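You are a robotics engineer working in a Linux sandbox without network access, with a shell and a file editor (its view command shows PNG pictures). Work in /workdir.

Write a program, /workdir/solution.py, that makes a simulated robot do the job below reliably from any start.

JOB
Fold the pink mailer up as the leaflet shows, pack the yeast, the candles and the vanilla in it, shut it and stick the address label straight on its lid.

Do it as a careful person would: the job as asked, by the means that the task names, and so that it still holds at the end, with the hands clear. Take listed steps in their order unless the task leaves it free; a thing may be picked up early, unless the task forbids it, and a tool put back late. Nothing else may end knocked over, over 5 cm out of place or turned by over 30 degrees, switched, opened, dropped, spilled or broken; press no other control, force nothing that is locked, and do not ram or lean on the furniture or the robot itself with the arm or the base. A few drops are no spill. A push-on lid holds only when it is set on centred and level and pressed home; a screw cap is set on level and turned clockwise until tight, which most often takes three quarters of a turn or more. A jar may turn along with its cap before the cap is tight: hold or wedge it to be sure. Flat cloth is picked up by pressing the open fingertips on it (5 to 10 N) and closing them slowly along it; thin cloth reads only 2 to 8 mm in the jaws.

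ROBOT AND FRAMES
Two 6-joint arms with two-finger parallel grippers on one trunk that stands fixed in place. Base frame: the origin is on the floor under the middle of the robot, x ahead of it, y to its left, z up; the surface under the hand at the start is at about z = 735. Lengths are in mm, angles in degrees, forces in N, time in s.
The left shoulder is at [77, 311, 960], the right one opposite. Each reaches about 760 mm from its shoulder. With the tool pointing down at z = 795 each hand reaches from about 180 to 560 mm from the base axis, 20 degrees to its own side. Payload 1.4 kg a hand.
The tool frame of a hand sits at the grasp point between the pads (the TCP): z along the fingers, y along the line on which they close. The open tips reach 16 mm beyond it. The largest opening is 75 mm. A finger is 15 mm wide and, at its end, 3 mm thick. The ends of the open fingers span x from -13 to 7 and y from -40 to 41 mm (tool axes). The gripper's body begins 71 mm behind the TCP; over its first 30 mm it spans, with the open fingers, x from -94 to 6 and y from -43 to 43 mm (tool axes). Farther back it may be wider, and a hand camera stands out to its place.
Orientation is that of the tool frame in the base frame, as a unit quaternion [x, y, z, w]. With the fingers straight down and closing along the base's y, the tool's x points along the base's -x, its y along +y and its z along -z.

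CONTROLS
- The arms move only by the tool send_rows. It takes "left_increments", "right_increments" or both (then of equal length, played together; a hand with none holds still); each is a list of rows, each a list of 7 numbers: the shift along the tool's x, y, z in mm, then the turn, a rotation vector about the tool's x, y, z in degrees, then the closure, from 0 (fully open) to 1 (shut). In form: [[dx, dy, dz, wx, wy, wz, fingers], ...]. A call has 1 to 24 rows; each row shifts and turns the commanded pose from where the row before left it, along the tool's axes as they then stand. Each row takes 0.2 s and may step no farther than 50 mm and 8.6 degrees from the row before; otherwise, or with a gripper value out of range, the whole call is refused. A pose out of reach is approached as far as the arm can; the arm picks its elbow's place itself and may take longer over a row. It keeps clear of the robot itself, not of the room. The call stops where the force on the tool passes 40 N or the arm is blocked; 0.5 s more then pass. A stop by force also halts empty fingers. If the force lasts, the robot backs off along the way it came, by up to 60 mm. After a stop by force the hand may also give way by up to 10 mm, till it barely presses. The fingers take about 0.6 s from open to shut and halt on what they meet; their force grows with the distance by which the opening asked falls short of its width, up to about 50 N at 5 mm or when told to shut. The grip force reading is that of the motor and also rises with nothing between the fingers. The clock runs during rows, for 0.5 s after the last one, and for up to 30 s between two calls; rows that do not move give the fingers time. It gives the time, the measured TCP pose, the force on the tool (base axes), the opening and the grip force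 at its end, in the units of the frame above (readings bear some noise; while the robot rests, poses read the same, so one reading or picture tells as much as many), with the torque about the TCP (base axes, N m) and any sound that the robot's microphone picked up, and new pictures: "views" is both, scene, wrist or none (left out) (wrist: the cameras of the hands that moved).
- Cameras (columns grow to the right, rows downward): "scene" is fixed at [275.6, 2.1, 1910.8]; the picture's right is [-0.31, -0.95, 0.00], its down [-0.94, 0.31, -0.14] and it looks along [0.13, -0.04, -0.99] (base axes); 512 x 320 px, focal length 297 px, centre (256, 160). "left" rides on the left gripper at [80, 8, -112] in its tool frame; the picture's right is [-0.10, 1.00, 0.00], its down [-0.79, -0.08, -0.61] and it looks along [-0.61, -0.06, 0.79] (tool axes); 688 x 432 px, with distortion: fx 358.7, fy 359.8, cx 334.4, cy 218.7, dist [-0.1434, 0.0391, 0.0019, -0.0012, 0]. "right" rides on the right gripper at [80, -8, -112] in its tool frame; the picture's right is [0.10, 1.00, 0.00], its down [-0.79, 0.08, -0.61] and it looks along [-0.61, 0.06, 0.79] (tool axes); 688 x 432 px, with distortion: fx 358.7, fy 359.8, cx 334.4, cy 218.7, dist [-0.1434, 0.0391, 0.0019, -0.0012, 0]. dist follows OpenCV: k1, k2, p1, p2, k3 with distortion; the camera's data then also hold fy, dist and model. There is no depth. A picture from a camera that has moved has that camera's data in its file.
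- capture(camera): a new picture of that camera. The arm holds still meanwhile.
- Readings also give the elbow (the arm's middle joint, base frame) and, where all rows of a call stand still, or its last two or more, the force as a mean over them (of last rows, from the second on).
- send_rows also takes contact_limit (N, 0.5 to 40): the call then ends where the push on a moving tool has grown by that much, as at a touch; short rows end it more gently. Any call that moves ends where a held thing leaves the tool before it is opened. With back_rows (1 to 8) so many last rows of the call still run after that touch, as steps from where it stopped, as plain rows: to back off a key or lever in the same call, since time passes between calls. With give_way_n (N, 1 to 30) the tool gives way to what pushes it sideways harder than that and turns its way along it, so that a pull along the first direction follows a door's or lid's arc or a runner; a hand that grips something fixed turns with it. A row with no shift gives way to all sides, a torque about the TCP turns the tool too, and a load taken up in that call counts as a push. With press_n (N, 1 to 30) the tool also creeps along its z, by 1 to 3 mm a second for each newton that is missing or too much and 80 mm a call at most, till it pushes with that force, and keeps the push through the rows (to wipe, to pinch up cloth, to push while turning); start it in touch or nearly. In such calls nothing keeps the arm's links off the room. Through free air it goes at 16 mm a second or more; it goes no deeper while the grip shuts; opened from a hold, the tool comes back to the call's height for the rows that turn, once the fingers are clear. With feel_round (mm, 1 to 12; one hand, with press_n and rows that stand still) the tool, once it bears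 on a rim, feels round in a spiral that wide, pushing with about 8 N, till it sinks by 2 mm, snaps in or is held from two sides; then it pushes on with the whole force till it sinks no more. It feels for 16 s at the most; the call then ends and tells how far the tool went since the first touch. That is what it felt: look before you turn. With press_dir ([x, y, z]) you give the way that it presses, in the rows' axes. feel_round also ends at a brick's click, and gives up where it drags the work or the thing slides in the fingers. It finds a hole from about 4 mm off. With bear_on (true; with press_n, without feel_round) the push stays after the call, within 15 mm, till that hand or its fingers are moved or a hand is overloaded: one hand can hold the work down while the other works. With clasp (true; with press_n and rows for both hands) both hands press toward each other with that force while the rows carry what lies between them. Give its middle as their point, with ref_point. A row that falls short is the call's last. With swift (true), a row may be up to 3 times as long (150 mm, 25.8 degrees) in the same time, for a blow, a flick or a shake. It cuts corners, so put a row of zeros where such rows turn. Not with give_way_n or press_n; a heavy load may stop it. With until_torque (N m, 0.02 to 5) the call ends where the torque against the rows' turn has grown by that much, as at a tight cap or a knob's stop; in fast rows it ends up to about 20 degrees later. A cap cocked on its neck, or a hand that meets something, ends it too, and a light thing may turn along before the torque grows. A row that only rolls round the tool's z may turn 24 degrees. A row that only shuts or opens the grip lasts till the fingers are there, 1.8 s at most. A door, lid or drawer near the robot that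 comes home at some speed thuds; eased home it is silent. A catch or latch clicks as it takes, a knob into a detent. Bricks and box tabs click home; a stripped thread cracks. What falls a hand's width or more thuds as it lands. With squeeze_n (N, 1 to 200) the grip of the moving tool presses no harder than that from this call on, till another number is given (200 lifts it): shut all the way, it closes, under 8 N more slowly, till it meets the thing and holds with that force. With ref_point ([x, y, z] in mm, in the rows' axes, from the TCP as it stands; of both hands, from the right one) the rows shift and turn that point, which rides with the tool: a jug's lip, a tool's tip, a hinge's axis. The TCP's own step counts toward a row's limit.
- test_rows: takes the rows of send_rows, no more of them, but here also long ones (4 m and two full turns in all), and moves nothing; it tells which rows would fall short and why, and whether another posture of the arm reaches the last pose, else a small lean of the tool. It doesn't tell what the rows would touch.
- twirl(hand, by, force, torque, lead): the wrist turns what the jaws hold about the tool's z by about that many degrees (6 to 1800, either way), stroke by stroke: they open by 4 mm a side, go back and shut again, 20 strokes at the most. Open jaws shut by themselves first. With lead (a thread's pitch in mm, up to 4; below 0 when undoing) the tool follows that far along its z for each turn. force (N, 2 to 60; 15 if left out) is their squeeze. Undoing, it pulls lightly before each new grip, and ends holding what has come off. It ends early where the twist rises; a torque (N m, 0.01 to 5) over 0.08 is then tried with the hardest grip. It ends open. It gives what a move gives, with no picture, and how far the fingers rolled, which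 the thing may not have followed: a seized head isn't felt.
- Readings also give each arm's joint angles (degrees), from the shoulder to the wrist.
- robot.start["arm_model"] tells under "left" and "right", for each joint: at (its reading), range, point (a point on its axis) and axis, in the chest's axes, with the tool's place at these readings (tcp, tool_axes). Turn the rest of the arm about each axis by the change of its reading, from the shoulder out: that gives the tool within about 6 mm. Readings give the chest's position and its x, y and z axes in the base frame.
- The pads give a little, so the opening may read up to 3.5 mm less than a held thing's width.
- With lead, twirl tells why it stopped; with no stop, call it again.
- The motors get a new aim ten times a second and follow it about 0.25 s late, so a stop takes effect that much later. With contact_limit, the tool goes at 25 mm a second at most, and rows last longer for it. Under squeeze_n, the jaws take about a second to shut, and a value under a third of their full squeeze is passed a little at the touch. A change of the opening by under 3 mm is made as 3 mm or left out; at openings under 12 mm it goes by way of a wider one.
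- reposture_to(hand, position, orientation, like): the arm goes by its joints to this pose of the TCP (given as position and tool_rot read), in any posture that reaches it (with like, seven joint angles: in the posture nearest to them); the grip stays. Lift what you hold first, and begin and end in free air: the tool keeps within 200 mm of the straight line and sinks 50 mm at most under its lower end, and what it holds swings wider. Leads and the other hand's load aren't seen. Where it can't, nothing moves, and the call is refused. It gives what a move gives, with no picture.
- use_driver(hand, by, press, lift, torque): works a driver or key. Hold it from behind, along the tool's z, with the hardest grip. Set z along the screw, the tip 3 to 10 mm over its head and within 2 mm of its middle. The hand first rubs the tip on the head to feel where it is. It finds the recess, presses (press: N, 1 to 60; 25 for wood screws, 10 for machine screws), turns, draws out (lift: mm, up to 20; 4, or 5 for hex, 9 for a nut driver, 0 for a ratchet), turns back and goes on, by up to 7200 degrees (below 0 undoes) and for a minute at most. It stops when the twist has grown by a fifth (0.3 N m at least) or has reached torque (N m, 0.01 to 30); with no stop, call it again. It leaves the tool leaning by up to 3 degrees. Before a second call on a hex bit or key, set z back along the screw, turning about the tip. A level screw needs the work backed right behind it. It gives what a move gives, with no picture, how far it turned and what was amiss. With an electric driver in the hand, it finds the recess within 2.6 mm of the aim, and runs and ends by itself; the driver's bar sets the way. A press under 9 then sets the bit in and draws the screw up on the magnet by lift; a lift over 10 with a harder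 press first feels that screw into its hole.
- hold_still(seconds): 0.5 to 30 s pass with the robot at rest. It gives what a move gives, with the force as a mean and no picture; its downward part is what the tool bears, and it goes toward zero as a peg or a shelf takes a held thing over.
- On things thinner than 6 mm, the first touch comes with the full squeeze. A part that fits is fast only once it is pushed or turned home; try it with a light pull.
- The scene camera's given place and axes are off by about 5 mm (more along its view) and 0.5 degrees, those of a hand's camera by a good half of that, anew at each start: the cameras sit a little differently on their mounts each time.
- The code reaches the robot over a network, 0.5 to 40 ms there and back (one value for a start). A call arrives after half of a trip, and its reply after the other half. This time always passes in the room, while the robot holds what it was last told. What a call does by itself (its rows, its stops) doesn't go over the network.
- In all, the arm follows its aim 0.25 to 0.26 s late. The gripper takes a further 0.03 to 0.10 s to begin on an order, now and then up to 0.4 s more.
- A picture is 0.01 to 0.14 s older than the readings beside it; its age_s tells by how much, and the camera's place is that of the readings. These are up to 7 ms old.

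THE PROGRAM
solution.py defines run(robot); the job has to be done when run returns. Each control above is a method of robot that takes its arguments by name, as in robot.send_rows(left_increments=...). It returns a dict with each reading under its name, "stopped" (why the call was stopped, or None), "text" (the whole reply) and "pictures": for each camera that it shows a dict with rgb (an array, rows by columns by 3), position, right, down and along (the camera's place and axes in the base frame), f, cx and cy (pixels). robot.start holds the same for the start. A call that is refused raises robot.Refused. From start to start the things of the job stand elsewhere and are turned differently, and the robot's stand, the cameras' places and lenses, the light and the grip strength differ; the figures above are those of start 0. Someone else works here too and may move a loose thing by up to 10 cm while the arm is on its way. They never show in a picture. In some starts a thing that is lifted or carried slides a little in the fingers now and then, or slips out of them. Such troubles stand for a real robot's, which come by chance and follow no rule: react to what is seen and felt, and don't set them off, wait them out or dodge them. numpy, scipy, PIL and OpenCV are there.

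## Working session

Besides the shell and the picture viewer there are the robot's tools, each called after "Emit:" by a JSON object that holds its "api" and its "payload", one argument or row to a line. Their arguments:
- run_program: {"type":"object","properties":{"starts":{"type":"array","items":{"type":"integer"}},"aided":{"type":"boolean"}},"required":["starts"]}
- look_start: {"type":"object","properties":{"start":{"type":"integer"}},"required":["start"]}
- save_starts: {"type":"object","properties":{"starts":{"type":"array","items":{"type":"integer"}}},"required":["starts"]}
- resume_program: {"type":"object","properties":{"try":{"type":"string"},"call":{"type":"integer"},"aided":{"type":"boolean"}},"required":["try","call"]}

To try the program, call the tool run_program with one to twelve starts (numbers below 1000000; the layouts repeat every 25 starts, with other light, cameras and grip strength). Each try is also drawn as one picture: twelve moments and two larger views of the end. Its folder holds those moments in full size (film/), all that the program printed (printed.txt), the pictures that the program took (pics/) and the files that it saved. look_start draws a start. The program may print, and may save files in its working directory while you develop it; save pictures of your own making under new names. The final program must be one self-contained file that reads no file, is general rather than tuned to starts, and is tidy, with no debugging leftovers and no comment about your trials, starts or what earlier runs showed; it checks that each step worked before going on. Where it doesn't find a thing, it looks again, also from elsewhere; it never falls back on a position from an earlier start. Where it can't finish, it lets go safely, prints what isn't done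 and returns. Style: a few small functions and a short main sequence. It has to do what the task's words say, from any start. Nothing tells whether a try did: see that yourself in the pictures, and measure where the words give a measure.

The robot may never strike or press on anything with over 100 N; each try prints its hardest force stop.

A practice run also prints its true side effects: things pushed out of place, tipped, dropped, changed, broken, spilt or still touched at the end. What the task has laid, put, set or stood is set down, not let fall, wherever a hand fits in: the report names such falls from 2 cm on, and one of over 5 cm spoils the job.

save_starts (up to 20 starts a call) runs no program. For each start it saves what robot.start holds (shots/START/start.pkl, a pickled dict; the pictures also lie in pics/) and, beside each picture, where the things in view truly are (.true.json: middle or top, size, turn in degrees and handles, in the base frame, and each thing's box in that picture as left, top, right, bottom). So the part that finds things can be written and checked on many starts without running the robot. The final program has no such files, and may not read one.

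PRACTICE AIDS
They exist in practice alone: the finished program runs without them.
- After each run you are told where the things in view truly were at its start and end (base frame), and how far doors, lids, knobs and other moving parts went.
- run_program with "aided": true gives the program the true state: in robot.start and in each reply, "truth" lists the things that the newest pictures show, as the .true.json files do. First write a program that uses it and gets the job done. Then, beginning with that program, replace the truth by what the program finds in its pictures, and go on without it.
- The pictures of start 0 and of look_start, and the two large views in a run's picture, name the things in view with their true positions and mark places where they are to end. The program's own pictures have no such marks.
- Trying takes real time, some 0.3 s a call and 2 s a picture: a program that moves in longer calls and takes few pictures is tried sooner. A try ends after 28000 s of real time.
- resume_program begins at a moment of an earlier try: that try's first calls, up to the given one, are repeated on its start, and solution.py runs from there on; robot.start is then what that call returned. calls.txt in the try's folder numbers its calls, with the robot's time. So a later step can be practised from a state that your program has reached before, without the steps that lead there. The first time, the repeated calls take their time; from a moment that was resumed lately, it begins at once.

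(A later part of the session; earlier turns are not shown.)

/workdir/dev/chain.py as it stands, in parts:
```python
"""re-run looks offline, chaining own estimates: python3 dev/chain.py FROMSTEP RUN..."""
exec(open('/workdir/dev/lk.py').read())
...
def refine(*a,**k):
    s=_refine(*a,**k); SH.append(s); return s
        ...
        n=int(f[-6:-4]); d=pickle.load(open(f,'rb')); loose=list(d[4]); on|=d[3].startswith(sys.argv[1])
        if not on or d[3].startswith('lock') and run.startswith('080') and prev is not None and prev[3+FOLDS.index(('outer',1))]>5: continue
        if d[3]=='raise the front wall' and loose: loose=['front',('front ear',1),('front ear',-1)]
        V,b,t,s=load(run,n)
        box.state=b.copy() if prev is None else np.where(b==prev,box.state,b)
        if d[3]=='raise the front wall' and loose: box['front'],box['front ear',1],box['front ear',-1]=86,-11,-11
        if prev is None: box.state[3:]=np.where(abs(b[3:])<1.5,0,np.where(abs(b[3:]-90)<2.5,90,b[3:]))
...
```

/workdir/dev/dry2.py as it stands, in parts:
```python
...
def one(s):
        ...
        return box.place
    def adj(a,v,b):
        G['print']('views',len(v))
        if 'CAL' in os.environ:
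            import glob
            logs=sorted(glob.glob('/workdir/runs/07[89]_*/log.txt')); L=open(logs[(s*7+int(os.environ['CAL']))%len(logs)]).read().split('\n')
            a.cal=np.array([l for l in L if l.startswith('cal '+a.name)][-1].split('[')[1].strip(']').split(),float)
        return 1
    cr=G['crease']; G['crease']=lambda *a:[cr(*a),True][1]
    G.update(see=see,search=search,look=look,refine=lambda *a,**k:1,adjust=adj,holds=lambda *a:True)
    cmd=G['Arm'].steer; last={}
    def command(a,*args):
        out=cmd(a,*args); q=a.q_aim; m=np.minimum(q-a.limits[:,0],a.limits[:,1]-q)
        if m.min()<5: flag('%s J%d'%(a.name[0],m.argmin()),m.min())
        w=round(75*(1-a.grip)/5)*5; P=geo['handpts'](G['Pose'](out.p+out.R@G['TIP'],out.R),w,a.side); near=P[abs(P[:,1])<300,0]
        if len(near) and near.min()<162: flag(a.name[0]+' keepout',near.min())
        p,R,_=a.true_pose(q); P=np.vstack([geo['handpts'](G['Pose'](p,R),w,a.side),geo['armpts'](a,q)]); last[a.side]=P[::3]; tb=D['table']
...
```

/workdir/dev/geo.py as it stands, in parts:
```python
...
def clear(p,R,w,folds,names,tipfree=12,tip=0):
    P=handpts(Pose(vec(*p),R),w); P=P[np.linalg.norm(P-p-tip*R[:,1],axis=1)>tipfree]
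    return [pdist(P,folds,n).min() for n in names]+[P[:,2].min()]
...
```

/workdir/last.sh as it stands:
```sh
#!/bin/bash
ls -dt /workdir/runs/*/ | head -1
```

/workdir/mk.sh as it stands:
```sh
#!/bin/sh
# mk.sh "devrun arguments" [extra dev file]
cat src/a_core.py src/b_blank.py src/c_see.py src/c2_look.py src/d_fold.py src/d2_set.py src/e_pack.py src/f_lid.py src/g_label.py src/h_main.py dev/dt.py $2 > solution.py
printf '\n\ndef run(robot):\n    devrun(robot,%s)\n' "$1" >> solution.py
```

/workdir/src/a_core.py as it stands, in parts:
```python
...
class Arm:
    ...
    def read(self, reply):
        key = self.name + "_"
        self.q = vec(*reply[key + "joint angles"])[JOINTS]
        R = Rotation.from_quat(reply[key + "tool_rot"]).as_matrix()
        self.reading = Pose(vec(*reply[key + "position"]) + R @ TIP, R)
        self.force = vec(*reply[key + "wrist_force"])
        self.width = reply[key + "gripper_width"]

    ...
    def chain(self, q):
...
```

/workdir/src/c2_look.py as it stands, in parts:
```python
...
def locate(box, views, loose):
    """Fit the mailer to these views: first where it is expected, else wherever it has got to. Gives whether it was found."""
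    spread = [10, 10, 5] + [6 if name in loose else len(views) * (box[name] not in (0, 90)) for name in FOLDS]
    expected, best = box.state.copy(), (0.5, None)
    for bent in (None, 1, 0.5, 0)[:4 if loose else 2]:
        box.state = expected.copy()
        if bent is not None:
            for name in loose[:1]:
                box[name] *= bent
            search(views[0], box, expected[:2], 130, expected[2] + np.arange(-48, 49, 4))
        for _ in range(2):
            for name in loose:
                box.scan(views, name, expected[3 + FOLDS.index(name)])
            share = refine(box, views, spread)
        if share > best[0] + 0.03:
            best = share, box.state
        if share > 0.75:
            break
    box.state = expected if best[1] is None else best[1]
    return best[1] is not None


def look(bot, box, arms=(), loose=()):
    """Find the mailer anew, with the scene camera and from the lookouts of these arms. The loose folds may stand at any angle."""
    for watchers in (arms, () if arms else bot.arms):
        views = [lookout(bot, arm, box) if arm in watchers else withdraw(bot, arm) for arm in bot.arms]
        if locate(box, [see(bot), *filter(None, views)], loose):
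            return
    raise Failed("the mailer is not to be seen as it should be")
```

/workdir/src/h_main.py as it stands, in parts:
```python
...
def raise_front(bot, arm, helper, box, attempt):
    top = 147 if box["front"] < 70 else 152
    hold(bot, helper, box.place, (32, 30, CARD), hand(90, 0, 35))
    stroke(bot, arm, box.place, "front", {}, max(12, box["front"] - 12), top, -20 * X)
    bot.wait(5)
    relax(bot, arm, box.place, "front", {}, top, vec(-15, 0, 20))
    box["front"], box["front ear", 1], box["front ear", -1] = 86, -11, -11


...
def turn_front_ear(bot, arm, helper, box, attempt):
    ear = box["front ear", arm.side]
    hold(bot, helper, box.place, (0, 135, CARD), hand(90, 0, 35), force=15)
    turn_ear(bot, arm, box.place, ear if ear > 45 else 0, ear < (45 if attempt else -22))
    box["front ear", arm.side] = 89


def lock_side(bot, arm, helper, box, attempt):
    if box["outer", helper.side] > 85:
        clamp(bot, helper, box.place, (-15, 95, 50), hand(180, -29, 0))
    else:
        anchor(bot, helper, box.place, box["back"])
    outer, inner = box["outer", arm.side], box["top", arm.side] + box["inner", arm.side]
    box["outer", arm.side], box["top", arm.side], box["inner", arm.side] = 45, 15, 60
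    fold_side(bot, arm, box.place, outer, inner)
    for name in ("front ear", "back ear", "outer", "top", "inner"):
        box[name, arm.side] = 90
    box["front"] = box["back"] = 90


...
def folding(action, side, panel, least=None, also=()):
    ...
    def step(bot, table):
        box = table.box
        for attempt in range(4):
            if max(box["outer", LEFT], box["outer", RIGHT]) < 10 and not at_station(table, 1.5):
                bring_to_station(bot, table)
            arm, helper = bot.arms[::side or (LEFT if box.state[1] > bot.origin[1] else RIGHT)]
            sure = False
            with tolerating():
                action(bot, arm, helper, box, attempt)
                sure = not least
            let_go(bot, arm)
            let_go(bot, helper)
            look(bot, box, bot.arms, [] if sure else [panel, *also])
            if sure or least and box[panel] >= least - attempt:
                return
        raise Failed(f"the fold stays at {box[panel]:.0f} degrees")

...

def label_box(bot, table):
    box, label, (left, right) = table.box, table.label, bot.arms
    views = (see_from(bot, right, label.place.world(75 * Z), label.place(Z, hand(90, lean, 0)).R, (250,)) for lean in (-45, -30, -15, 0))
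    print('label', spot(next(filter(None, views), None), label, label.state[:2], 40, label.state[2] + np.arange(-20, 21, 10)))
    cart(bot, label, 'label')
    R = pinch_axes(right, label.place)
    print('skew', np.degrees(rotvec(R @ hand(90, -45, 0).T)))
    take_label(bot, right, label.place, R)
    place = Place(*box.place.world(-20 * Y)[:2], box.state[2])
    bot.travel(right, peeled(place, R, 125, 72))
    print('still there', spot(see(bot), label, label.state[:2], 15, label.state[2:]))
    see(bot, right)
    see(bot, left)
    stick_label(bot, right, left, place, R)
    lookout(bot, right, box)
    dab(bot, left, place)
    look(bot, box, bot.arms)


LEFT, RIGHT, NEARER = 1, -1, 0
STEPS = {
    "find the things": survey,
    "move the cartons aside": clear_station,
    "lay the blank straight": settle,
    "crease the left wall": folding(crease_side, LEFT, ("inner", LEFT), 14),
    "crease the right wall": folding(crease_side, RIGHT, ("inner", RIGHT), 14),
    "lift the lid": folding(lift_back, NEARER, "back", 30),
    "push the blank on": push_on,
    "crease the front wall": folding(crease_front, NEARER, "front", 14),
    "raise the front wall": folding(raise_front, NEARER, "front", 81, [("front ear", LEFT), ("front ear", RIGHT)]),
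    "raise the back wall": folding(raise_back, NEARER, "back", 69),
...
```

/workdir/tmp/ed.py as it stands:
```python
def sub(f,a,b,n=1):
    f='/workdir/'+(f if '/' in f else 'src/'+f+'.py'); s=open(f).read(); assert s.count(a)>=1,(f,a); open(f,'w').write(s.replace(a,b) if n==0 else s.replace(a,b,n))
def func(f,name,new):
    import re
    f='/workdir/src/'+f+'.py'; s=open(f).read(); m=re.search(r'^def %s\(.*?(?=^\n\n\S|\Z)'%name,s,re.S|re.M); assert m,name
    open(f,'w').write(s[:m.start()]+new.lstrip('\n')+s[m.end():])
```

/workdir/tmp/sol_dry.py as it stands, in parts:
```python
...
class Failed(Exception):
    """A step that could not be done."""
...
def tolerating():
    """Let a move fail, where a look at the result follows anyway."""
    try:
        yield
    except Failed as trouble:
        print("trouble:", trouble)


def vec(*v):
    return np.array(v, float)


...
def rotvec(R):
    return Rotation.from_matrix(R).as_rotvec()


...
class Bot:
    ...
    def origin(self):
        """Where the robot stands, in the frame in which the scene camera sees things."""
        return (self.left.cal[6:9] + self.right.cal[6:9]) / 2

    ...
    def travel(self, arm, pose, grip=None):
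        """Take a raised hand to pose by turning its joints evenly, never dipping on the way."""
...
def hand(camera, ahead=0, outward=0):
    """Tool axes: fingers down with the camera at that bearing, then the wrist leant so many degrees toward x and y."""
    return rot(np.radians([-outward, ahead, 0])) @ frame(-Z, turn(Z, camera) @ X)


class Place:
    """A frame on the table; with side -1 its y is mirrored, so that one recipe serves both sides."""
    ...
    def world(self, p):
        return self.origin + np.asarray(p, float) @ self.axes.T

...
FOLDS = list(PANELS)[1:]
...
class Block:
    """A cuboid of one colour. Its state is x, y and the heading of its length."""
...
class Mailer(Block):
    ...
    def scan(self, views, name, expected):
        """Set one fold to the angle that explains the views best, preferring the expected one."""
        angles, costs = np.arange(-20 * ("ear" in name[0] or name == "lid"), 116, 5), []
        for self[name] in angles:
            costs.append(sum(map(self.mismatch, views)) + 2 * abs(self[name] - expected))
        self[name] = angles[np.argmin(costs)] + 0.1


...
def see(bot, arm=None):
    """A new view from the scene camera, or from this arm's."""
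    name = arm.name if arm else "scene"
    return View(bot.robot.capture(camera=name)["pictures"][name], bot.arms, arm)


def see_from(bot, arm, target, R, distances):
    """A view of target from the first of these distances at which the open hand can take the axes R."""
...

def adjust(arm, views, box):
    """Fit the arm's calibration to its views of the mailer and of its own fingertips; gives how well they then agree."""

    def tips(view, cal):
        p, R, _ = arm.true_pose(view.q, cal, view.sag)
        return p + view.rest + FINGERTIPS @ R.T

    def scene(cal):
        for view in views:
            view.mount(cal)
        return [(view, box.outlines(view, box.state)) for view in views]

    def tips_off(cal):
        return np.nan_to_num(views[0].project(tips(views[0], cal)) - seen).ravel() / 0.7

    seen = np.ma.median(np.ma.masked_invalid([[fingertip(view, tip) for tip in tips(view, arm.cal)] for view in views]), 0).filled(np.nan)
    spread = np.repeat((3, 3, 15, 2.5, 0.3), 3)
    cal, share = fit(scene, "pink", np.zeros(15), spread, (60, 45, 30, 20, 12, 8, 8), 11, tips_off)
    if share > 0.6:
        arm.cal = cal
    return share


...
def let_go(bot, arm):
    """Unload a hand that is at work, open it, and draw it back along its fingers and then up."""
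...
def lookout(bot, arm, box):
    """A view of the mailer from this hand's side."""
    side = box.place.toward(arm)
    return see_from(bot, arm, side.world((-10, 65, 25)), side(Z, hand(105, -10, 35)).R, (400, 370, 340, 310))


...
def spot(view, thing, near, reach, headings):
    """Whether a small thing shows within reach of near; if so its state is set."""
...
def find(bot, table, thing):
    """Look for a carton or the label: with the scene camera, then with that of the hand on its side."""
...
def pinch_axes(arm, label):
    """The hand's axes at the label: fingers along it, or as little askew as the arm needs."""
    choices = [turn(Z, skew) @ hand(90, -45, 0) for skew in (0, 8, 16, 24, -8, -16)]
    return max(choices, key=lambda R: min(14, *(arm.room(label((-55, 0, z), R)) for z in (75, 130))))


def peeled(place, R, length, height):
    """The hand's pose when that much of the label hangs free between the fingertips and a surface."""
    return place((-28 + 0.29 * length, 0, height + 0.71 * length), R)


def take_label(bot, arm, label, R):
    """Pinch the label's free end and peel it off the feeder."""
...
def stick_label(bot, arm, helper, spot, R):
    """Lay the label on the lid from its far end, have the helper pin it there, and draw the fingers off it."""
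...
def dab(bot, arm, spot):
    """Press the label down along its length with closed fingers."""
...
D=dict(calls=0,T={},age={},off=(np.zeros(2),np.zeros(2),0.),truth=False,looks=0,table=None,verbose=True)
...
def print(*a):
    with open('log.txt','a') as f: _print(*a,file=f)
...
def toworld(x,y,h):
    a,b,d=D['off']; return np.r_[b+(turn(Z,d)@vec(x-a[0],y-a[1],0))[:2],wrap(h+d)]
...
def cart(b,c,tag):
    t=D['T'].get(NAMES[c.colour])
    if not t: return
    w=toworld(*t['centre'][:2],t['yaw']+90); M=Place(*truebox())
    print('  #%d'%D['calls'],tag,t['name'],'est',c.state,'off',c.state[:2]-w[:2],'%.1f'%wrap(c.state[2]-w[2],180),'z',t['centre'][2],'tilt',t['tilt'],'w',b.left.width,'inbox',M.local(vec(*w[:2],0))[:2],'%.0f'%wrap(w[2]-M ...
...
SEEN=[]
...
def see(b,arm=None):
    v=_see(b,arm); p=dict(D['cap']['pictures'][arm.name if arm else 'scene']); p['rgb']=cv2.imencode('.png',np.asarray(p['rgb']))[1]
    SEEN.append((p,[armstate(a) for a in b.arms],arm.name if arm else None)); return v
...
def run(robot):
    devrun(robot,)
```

View /workdir/tmp/a.png

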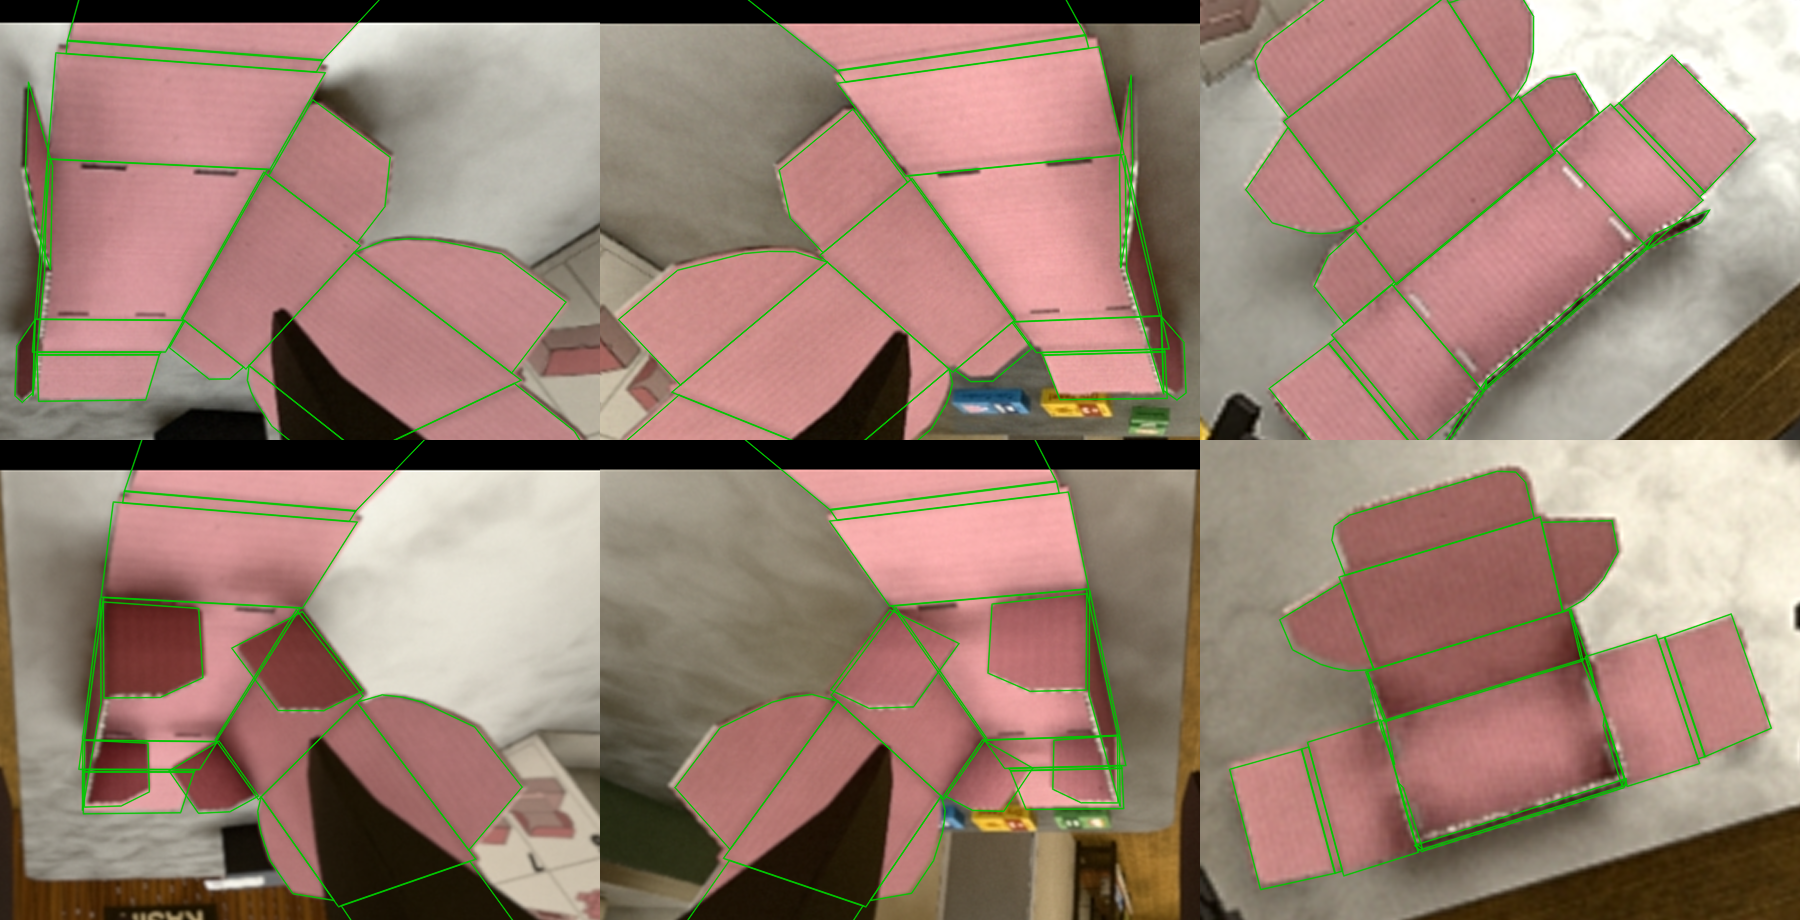

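```bash
cd /workdir && python3 - <<'E'
exec(open('tmp/ed.py').read())
sub('c_see','''        """Set one fold to the angle that explains the views best, preferring the expected one."""
        angles, costs = np.arange(-20 * ("ear" in name[0] or name == "lid"), 116, 5), []
''','''        """Set one fold to the angle that explains the views best: the expected one, or less."""
        angles, costs = np.arange(expected, -20 if name == "lid" else -2.5, -5), []
''')
sub('c_see','angles[np.argmin(costs)] + 0.1','angles[np.argmin(costs)]')
sub('c2_look','''    spread = [10, 10, 5] + [6 if name in loose else len(views) * (box[name] not in (0, 90)) for name in FOLDS]
''','')
sub('c2_look','''            share = refine(box, views, spread)
''','''            slack = [6 if name in loose else len(views) * (box[name] != 0) for name in FOLDS]
            share = refine(box, views, np.r_[10, 10, 5, slack * (box.state[3:] < 80)])  # upright panels hardly show in the outline
''')
sub('h_main','''    box["front"], box["front ear", 1], box["front ear", -1] = 86, -11, -11''','''    box["front"], box["front ear", LEFT], box["front ear", RIGHT] = 86, -14, -14''')
sub('h_main',''', 81, [("front ear", LEFT), ("front ear", RIGHT)])''',', 76)')
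sub('h_main','= 45, 15, 60','= 90, 30, 90')
sub('dev/chain.py',"        if d[3]=='raise the front wall' and loose: loose=['front',('front ear',1),('front ear',-1)]\n","")
sub('dev/chain.py',"86,-11,-11","86,-14,-14\n        if s.startswith('lock') and loose: box['outer',1],box['top',1],box['inner',1]=90,30,90")
sub('dev/chain.py'," or d[3].startswith('lock') and run.startswith('080') and prev is not None and prev[3+FOLDS.index(('outer',1))]>5","")
E
cat > tmp/ch.sh <<'E'
(python3 dev/chain.py "crease the l" 080_start5 080_start9 080_start11 080_start15 080_start16 080_start8 080_start18 > tmp/c1.txt 2>&1) & python3 dev/chain.py "" 081_start6 083_start6 085_start6 >tmp/c3.txt; python3 dev/chain.py "crease the l" 080_start19 080_start22 080_start23 080_start6 080_start21 > tmp/c2.txt; wait
cat tmp/c1.txt tmp/c2.txt tmp/c3.txt | sed -E 's/ e[LR]F=-[0-9]+\([-+0-9]+\)//g; s/ flap=[0-9]+\([-+0-9]+\)//' | grep -E "[-+]([6-9]|[0-9][0-9])\)|LOST| 0\.[0-6][0-9] \[|rror"
E
sh tmp/ch.sh
```

```text
_start5 18 e left front ear 3 0.91 0.91 [ 0.8 -0.9  0.3] eLF=89(-15) 
_start5 19  right front ear 3 0.90 0.90 [ 0.5 -0.7 -0.2] eLF=89(-15) eRF=89(-5) 
_start5 20 ck the left wall 3 0.90 0.90 [ 1.8 -0.1  0.2] F=82(+4) eLF=87(-12) Lo=52(-4) Li=76(+4) eRF=89(-5) Ri=21(+3) 
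_start5 21 ck the left wall 3 0.95 0.95 [ 1.2 -0.2  0.1] F=83(+3) eLF=89(-17) Lt=42(-12) Li=61(+15) eRF=89(-5) 
_start5 22 ck the left wall 3 0.93 0.92 [ 0.3 -0.5 -0.3] eLF=89(-16) eLB=86(+3) Lt=42(-12) Li=72(+13) eRF=88(-4) 
_start5 23 ck the left wall 3 0.86 0.96 [-0.4  0.1 -0.3] eLF=85(-13) Lt=73(-42) Li=9(+46) eRF=88(-4) 
_start9 17 he left back ear 3 0.93 0.93 [ 0.2 -0.4  0.2] eLB=90(-6) 
_start9 18 e right back ear 3 0.92 0.92 [ 0.2 -0.4  0.1] eLB=90(-6) 
_start9 19 e left front ear 3 0.92 0.92 [ 0.6 -0.7  0.9] eLF=90(-6) eLB=90(-6) 
_start9 20  right front ear 3 0.93 0.93 [-0.3 -0.1  0.1] eLF=90(-6) eLB=90(-6) 
_start9 21 ck the left wall 3 0.88 0.91 [ 1.1 -1.2  0.6] eLF=88(-4) eLB=90(-6) Lo=52(-4) Lt=35(-4) Li=76(+8) eRB=86(+3) 
_start9 22 ck the left wall 3 0.92 0.92 [ 0.7 -0.5 -0.1] eLB=90(-6) Lt=34(-7) Li=83(+7) 
_start9 23 ck the left wall 3 0.95 0.95 [ 0.4 -0.6  0.3] Lt=34(-8) Li=83(+7) 
_start9 24 ck the left wall 3 0.51 0.76 [-0.7  1.4  0.6] F=71(+15) eLF=72(+12) eLB=72(+12) eRB=85(+4) 
start11 16 se the back wall 3 0.89 0.89 [ 1.  -0.4  0.2] B=112(-35) 
start11 19 e left front ear 3 0.90 0.89 [ 0.7 -0.1 -0.6] eLF=89(-10) 
start11 20  right front ear 3 0.88 0.89 [ 1.  -0.6 -0.1] eLF=89(-10) eRF=89(-5) 
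start11 21 ck the left wall 3 0.79 0.87 [ 1.1  0.  -0.1] eLF=88(-12) Lo=52(-11) Li=78(+8) eRF=89(-5) eRB=86(+3) 
start11 22 ck the left wall 3 0.82 0.88 [ 1.7 -0.7  0. ] eLF=88(-17) Lt=35(-6) Li=78(+12) eRF=89(-5) eRB=86(+3) 
start11 23 ck the left wall 3 0.91 0.92 [-0.1 -0.5  0.3] F=83(+3) eLF=86(-14) Lt=38(-10) Li=76(+14) eRF=89(-5) eRB=85(+4) 
start11 24 ck the left wall 3 0.88 0.89 [ 1.2 -1.9  0.1] eLF=89(-16) Lo=52(-13) Lt=49(-7) Li=61(+19) eRF=88(-4) 
start15 21 ck the left wall 3 0.87 0.86 [ 1.4  0.6 -0.1] Li=78(+8) eRB=84(+5) 
start15 22 ck the left wall 3 0.76 0.84 [ 1.  -0.5  0.4] F=80(+6) eLF=78(+11) Li=77(+3) eRB=86(+3) 
start15 23 ck the left wall 3 0.86 0.85 [1.6 0.6 0.1] F=73(+13) eLF=72(+17) 
start15 24 ck the left wall 3 0.86 0.85 [0.5 0.5 0.3] F=73(+13) Lt=35(-12) Li=77(+13) 
start16 19 e left front ear 3 0.95 0.95 [ 1.5 -0.7 -0. ] eLF=89(-15) 
start16 20  right front ear 3 0.95 0.95 [ 2.4  0.3 -0.7] eLF=89(-15) eRF=90(-6) 
start16 21 ck the left wall 3 0.90 0.89 [ 2.3 -1.  -0.7] F=83(+3) eLF=86(-14) Lt=37(-11) Li=77(+13) eRF=89(-5) eRB=86(+3) 
start16 22 ck the left wall 3 0.92 0.92 [ 2.5 -0.1 -0.4] eLF=86(-15) Lo=52(-3) Lt=39(-10) Li=76(+14) eRF=89(-5) eRB=86(+3) 
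start16 23 ck the left wall 3 0.93 0.92 [ 2.5 -0.6 -0.6] eLF=88(-15) Lt=52(-18) Li=62(+23) eRF=89(-5) 
start16 24 ck the left wall 3 0.52 0.51 0.77 0.77 [ 0.2 -0.2 -0.2] F=72(+14) eLF=87(-14) Lt=55(-30) Li=60(+30) eRF=89(-5) eRB=82(+7) 
_start8 15 e the front wall 3 0.83 0.83 [ 0.6 -0.8  0.3] F=92(-6) 
_start8 16 se the back wall 3 0.81 0.80 [ 0.  -0.3  0.4] F=92(-6) Ri=21(-3) 
_start8 17 he left back ear 3 0.82 0.82 [-0.2 -0.9  0.5] F=92(-6) 
_start8 18 e right back ear 3 0.83 0.83 [-0.2 -0.8  0.4] F=92(-6) 
start18 18 e left front ear 3 0.96 0.97 [-0.7 -0.9 -0.2] eLF=89(-20) eLB=89(-5) 
start18 19  right front ear 3 0.94 0.94 [ 0.1 -1.2  0.1] eLF=89(-20) eLB=89(-5) 
start18 20 ck the left wall 3 0.86 0.86 [-0.1 -1.4 -0.6] eLF=88(-17) eLB=88(-4) Lt=35(-7) Li=77(+8) 
start18 21 ck the left wall 3 0.82 0.82 [-1.  -1.2 -0.6] eLF=89(-21) eLB=87(-3) Lt=46(-17) Li=68(+16) 
start18 22 ck the left wall 3 0.71 0.90 [-2.1 -1.4 -0.4] F=73(+13) eLF=89(-22) eLB=89(-5) Lt=76(-43) Li=30(+44) eRB=84(+5) 
start18 23 ck the left wall 3 0.82 0.82 [-1.8 -0.3 -0.3] F=70(+16) eLF=72(-4) eLB=88(-4) Lo=12(+3) Lt=65(-37) Li=20(+35) 
start19 19 e left front ear 3 0.88 0.88 [ 1.5 -1.6 -0. ] eLF=89(-15) eLB=89(-5) 
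start19 20  right front ear 3 0.90 0.90 [ 1.2 -0.6 -0.5] eLF=89(-15) eLB=89(-5) 
start19 21 ck the left wall 3 0.77 0.77 [ 2.3 -1.1 -0.9] eLF=88(-15) eLB=89(-5) Li=77(+13) 
start19 22 ck the left wall 3 0.78 0.78 [ 1.9 -0.8 -0.5] eLF=88(-13) eLB=89(-5) Li=77(+8) 
start19 23 ck the left wall 3 0.74 0.75 0.76 0.75 0.77 0.75 0.77 0.75 [ 2.4 -1.5 -0.4] eLF=87(-11) eLB=89(-5) Lt=34(+3) Li=77(+8) 
start19 24 ck the left wall 3 0.83 0.81 [ 2.4 -0.9 -0.4] F=82(+4) eLF=87(-11) eLB=89(-5) Li=77(+13) 
start22 19 e left front ear 3 0.90 0.90 [ 1.5  0.5 -0.2] eLF=88(-10) 
start22 20  right front ear 3 0.91 0.91 [ 1.1  0.5 -0.4] eLF=88(-10) 
start22 21 ck the left wall 3 0.93 0.93 [ 1.5  1.1 -0.4] eLF=88(-12) Lt=34(-6) Li=80(+10) 
start22 22 ck the left wall 3 0.94 0.94 [ 1.9  1.  -0.2] eLF=87(-12) Lt=34(-6) Li=80(+10) 
start22 23 ck the left wall 3 0.93 0.94 [2.7 1.3 0.1] eLF=87(-13) Lt=34(-3) Li=80(+5) 
start22 24 ck the left wall 3 0.92 0.93 [1.1 0.2 0. ] F=82(+4) eLF=86(-13) Lt=34(-5) Li=78(+6) 
start23 17 he left back ear 3 0.93 0.93 [0.5 0.1 0.5] eLB=90(-6) 
start23 18 e right back ear 3 0.93 0.93 [0.8 0.4 0.4] eLB=90(-6) 
start23 19 e left front ear 3 0.92 0.92 [ 0.3 -0.6  0.2] eLF=89(-5) eLB=90(-6) 
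start23 20  right front ear 3 0.92 0.92 [ 0.5 -0.1  0.5] eLF=89(-5) eLB=90(-6) 
start23 21 ck the left wall 3 0.77 0.83 [ 1.  -0.2  0.7] F=82(+4) eLF=87(-3) eLB=90(-6) Lo=52(-4) Li=77(+3) eRB=85(+4) 
start23 22 ck the left wall 3 0.88 0.89 [ 1.6 -1.3  0.3] eLF=89(-5) eLB=89(-5) Lt=35(-8) Li=77(+8) Ri=21(+3) 
start23 23 ck the left wall 3 0.81 0.83 [ 0.  -0.   0.5] F=81(+5) eLB=90(-6) Lt=39(-9) Li=74(+12) 
start23 24 ck the left wall 3 0.86 0.86 [ 0.7 -0.7 -0.1] F=83(+3) eLF=89(-5) eLB=90(-6) Lt=43(-12) Li=61(+14) 
_start6 25 ck the left wall 3 0.87 0.87 [ 0.8 -0.7 -0.3] F=82(+4) eLF=87(-3) Lo=52(-3) Lt=32(-5) Li=78(+7) eRB=86(+3) 
start21 14 lift the lid 3 0.66 0.67 0.67 0.67 0.66 0.67 0.67 0.67 [-0.1 -0.9 -0.1] B=18(-18) Li=21(+6) Ri=21(+7) 
_start6 32 shut the lid 3 0.70 0.85 [-0.  -0.1 -0.2] wR=80(+13) 
```

```bash
cd /workdir && python3 - <<'E'
exec(open('tmp/ed.py').read())
sub('h_main','ear if ear > 45 else 0, ear < (45 if attempt else -22))','ear if ear > 45 else 0, attempt > 0 and ear <= 45)')
sub('h_main',', 72)',', 60)',0)
sub('h_main',', 78)',', 70)',0)
sub('h_main','''            look(bot, box, bot.arms, [] if sure else [panel, *also])
            if sure or least and box[panel] >= least - attempt:
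                return
''','''            expected = box[panel]
            look(bot, box, bot.arms, [] if sure else [panel, *also])
            if sure or least and box[panel] >= least - attempt:
                if expected > 80:
                    box[panel] = expected
                return
''')
E
ls runs/085_start6/pics | grep png | tail -14 | tr '\n' ' '; cat pics.sh
```

```text
1014_left.png 1029_right.png 1040_left.png 1043_right.png 1044_scene.png 889_scene.png 910_left.png 913_right.png 914_scene.png 915_scene.png 935_scene.png 952_scene.png 968_scene.png 984_scene.png #!/bin/sh
# pics.sh NAME.. : pictures of the newest run (or RUN=dir) whose names start so -> tmp/a.png
python3 - "${RUN:-$(./last.sh)}" "$@" <<'P'
import glob,cv2,numpy as np,sys
f=[g for n in sys.argv[2:] for g in sorted(glob.glob(sys.argv[1]+'/pics/'+n+'*.png'))]; print([x.split('/')[-1] for x in f])
I=[cv2.resize(cv2.imread(x),(688,432)) for x in f]
if len(I)%2: I.append(I[0]*0)
cv2.imwrite('tmp/a.png',np.vstack([np.hstack(I[i:i+2]) for i in range(0,len(I),2)]))
P
```

```bash
cd /workdir && ls runs/085_start6/pics | grep png | tr '\n' ' '; grep -n "capture" runs/085_start6/calls.txt | tail -12;  RUN=runs/085_start6 ./pics.sh 1003 1012 1013 1014 1029 1043
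```

```text
1000_scene.png 1003_right.png 1012_scene.png 1013_right.png 1014_left.png 1029_right.png 1040_left.png 1043_right.png 1044_scene.png 889_scene.png 910_left.png 913_right.png 914_scene.png 915_scene.png 935_scene.png 952_scene.png 968_scene.png 984_scene.png 888:888 1382.9 s capture
904:904 1410.8 s capture
920:920 1438.9 s capture
936:936 1467.2 s capture
939:939 1472.8 s capture
948:948 1487.8 s capture
949:949 1487.9 s capture
950:950 1487.9 s capture
965:965 1514.8 s capture
976:976 1541.1 s capture
979:979 1542.9 s capture
980:980 1542.9 s capture
['1003_right.png', '1012_scene.png', '1013_right.png', '1014_left.png', '1029_right.png', '1043_right.png']
```

View /workdir/tmp/a.png

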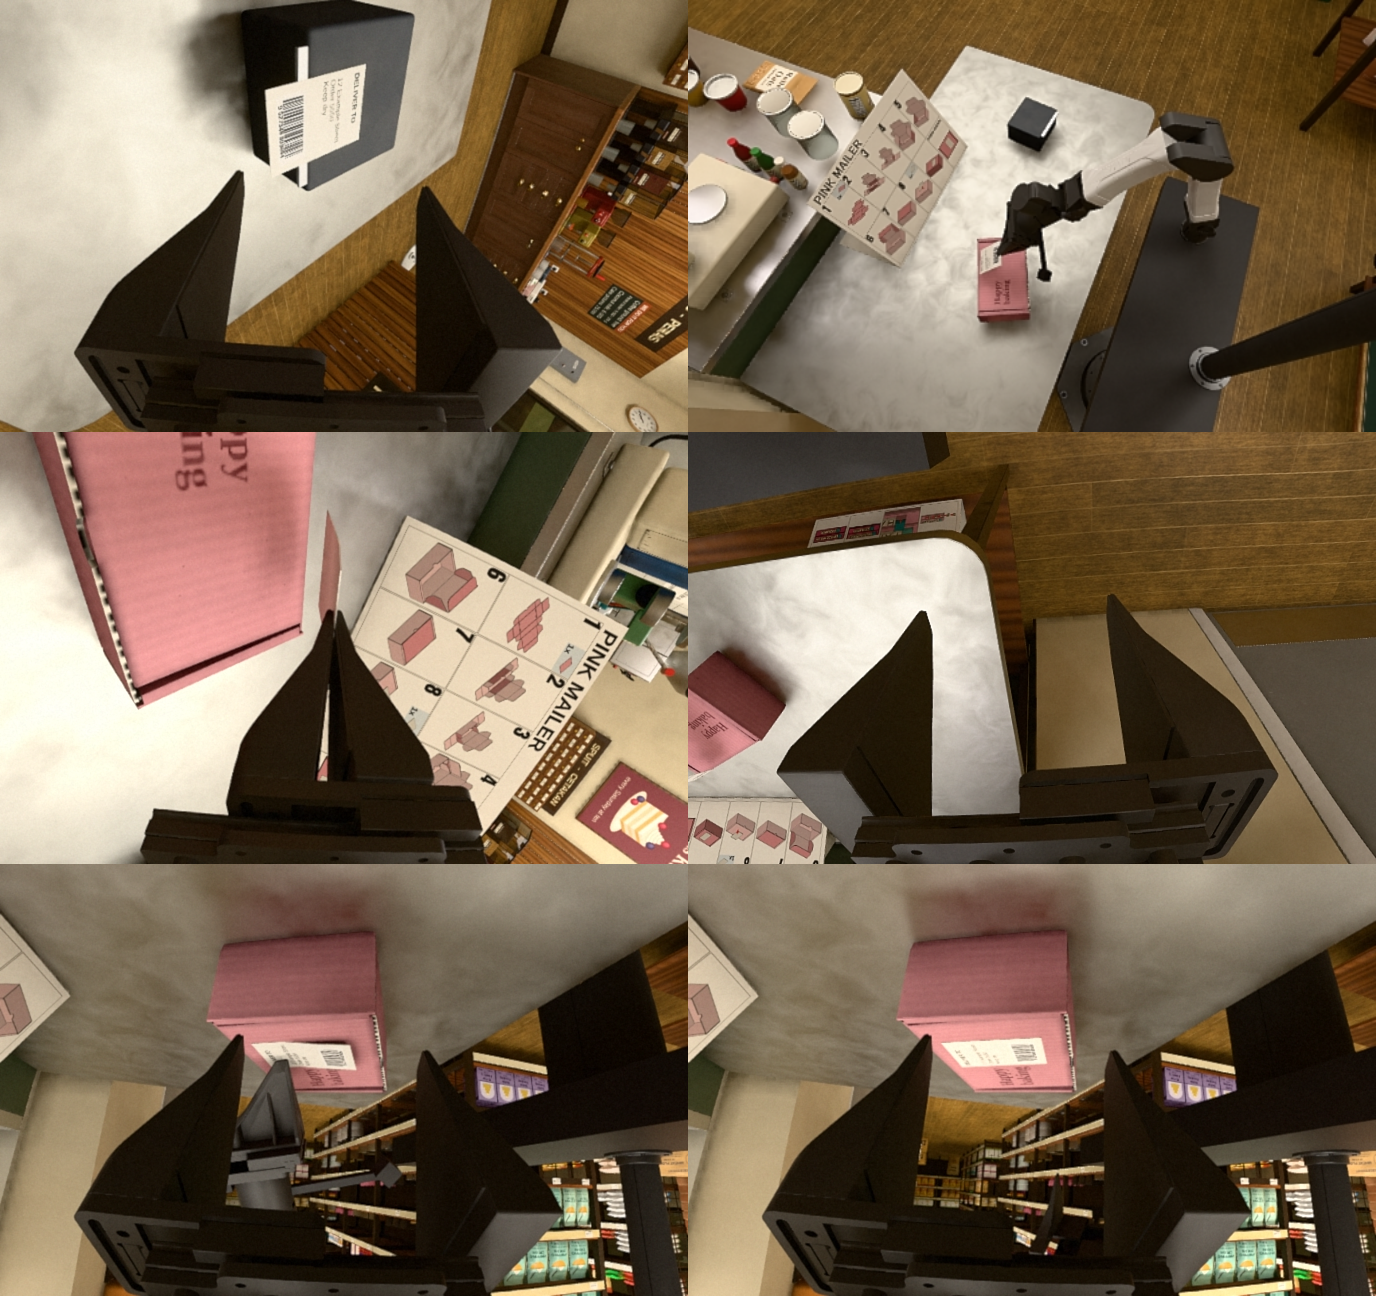

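```bash
cd /workdir && grep -n "60)\|70)\|expected" src/h_main.py && python3 - <<'E'
exec(open('tmp/ed.py').read())
func('h_main','label_box','''
def label_box(bot, table):
    box, label, (left, right) = table.box, table.label, bot.arms
    for _ in range(4):
        views = (see_from(bot, right, label.place.world(75 * Z), label.place(Z, hand(90, lean, 0)).R, (250,)) for lean in (-45, -30, -15, 0))
        if not spot(next(filter(None, views), None), label, label.state[:2], 40, label.state[2] + np.arange(-20, 21, 10)):
            find(bot, table, label)
        cart(bot, label, 'label')
        R, place = pinch_axes(right, label.place), Place(*box.place.world(-20 * Y)[:2], box.state[2])
        print('skew', np.degrees(rotvec(R @ hand(90, -45, 0).T)))
        with tolerating():
            take_label(bot, right, label.place, R)
            bot.travel(right, peeled(place, R, 125, 72))
            if not spot(see(bot), label, label.state[:2], 15, label.state[2:]):
                break
        let_go(bot, right)
    else:
        raise Failed("the label did not come off the feeder")
    keep(bot, 'held', left, box)
    stick_label(bot, right, left, place, R)
    lookout(bot, right, box)
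    dab(bot, left, place)
    look(bot, box)
    keep(bot, 'stuck', left, box)
    stuck = Block("white", 85, 60, 71, 71)
    print('stuck', spot(see(bot), stuck, place.origin[:2], 25, place.heading + vec(-12, 0, 12)))
    cart(bot, stuck, 'stuck')
''')
sub('dev/dt.py',"def adjust(","""def keep(b,name,arm,box):
    SEEN.clear(); lookout(b,arm,box); see(b); t=D['T'].get('address label')
    pickle.dump((SEEN,box.state,t and (toworld(*t['centre'][:2],t['yaw']+90),t),name),open(name+'.pkl','wb'))
def adjust(""")
E
sh mk.sh ""; cp solution.py tmp/sol_dry.py; sed -i "s/    cr=G\['crease'\]/    sp=G['spot']; G['spot']=lambda v,t,n,r,h:r!=15 and sp(v,t,n,r,h); G['keep']=lambda *a:0\n    cr=G['crease']/" dev/dry2.py; (CAL=1 python3 dev/dry2.py 0 10 12 > tmp/d1.txt 2>&1 &) ; CAL=2 python3 dev/dry2.py 16 17 2; sleep 8; cat tmp/d1.txt;  sh mk.sh "truth=False"; cp -r src src_086
```

```text
21:    crease(bot, arm, box.place, (-61.5 - (0, 3, -2, 5)[attempt], 60), (-1, 0), 69, hand(90, 0, 18), 43.5)
43:    hold(bot, helper, box.place, (0, 22, CARD), hand(90, 0, 30), height=170)
109:            expected = box[panel]
112:                if expected > 80:
113:                    box[panel] = expected
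145:    bot.travel(right, peeled(place, R, 125, 60))
167:    "turn in the left back ear": folding(turn_back_ear, LEFT, ("back ear", LEFT), 70),
168:    "turn in the right back ear": folding(turn_back_ear, RIGHT, ("back ear", RIGHT), 70),
169:    "turn in the left front ear": folding(turn_front_ear, LEFT, ("front ear", LEFT), 60),
170:    "turn in the right front ear": folding(turn_front_ear, RIGHT, ("front ear", RIGHT), 60),
## 16 t=1126 calls 701 pics 118 edge 248 station [372.8  -1.3   0. ] views 10 11 10 10
   raise the front wall/stroke l keepout 153; shut the lid/shut_lid l J3 3
## 17 t=1118 calls 694 pics 117 edge 244 station [393.6   8.1   0. ] views 10 10 10 10
   raise the front wall/stroke l keepout 150; shut the lid/shut_lid l J3 3
## 2 t=1138 calls 707 pics 115 edge 196 station [356.  -38.1   0. ] views 7 10 10 10
   lock the right wall/seat r keepout 160; shut the lid/shut_lid r J3 3
## 0 t=1149 calls 714 pics 118 edge 284 station [393.6 -36.    0. ] views 9 11 10 10
   shut the lid/shut_lid r J3 3
## 10 t=1204 calls 739 pics 117 edge 264 station [391.6 -35.4   0. ] views 7 10 10 10
   shut the lid/shut_lid r J3 3
## 12 t=1171 calls 713 pics 117 edge 192 station [352.  -40.7   0. ] views 9 10 10 10
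   shut the lid/shut_lid r J3 3
```

```bash
cd /workdir && grep -n ", 72)\|, 78)" src_079/h_main.py | cut -c1-150; grep -n "125, " src/h_main.py; tail -3 solution.py; python3 -c "import ast;ast.parse(open('solution.py').read())"; ls -d src_086; pgrep -af dry2
```

```text
148:    bot.travel(right, peeled(place, R, 125, 72))
170:    "turn in the left back ear": folding(turn_back_ear, LEFT, ("back ear", LEFT), 78),
171:    "turn in the right back ear": folding(turn_back_ear, RIGHT, ("back ear", RIGHT), 78),
172:    "turn in the left front ear": folding(turn_front_ear, LEFT, ("front ear", LEFT), 72),
173:    "turn in the right front ear": folding(turn_front_ear, RIGHT, ("front ear", RIGHT), 72),
147:            bot.travel(right, peeled(place, R, 125, 72))

def run(robot):
    devrun(robot,truth=False)
src_086
```

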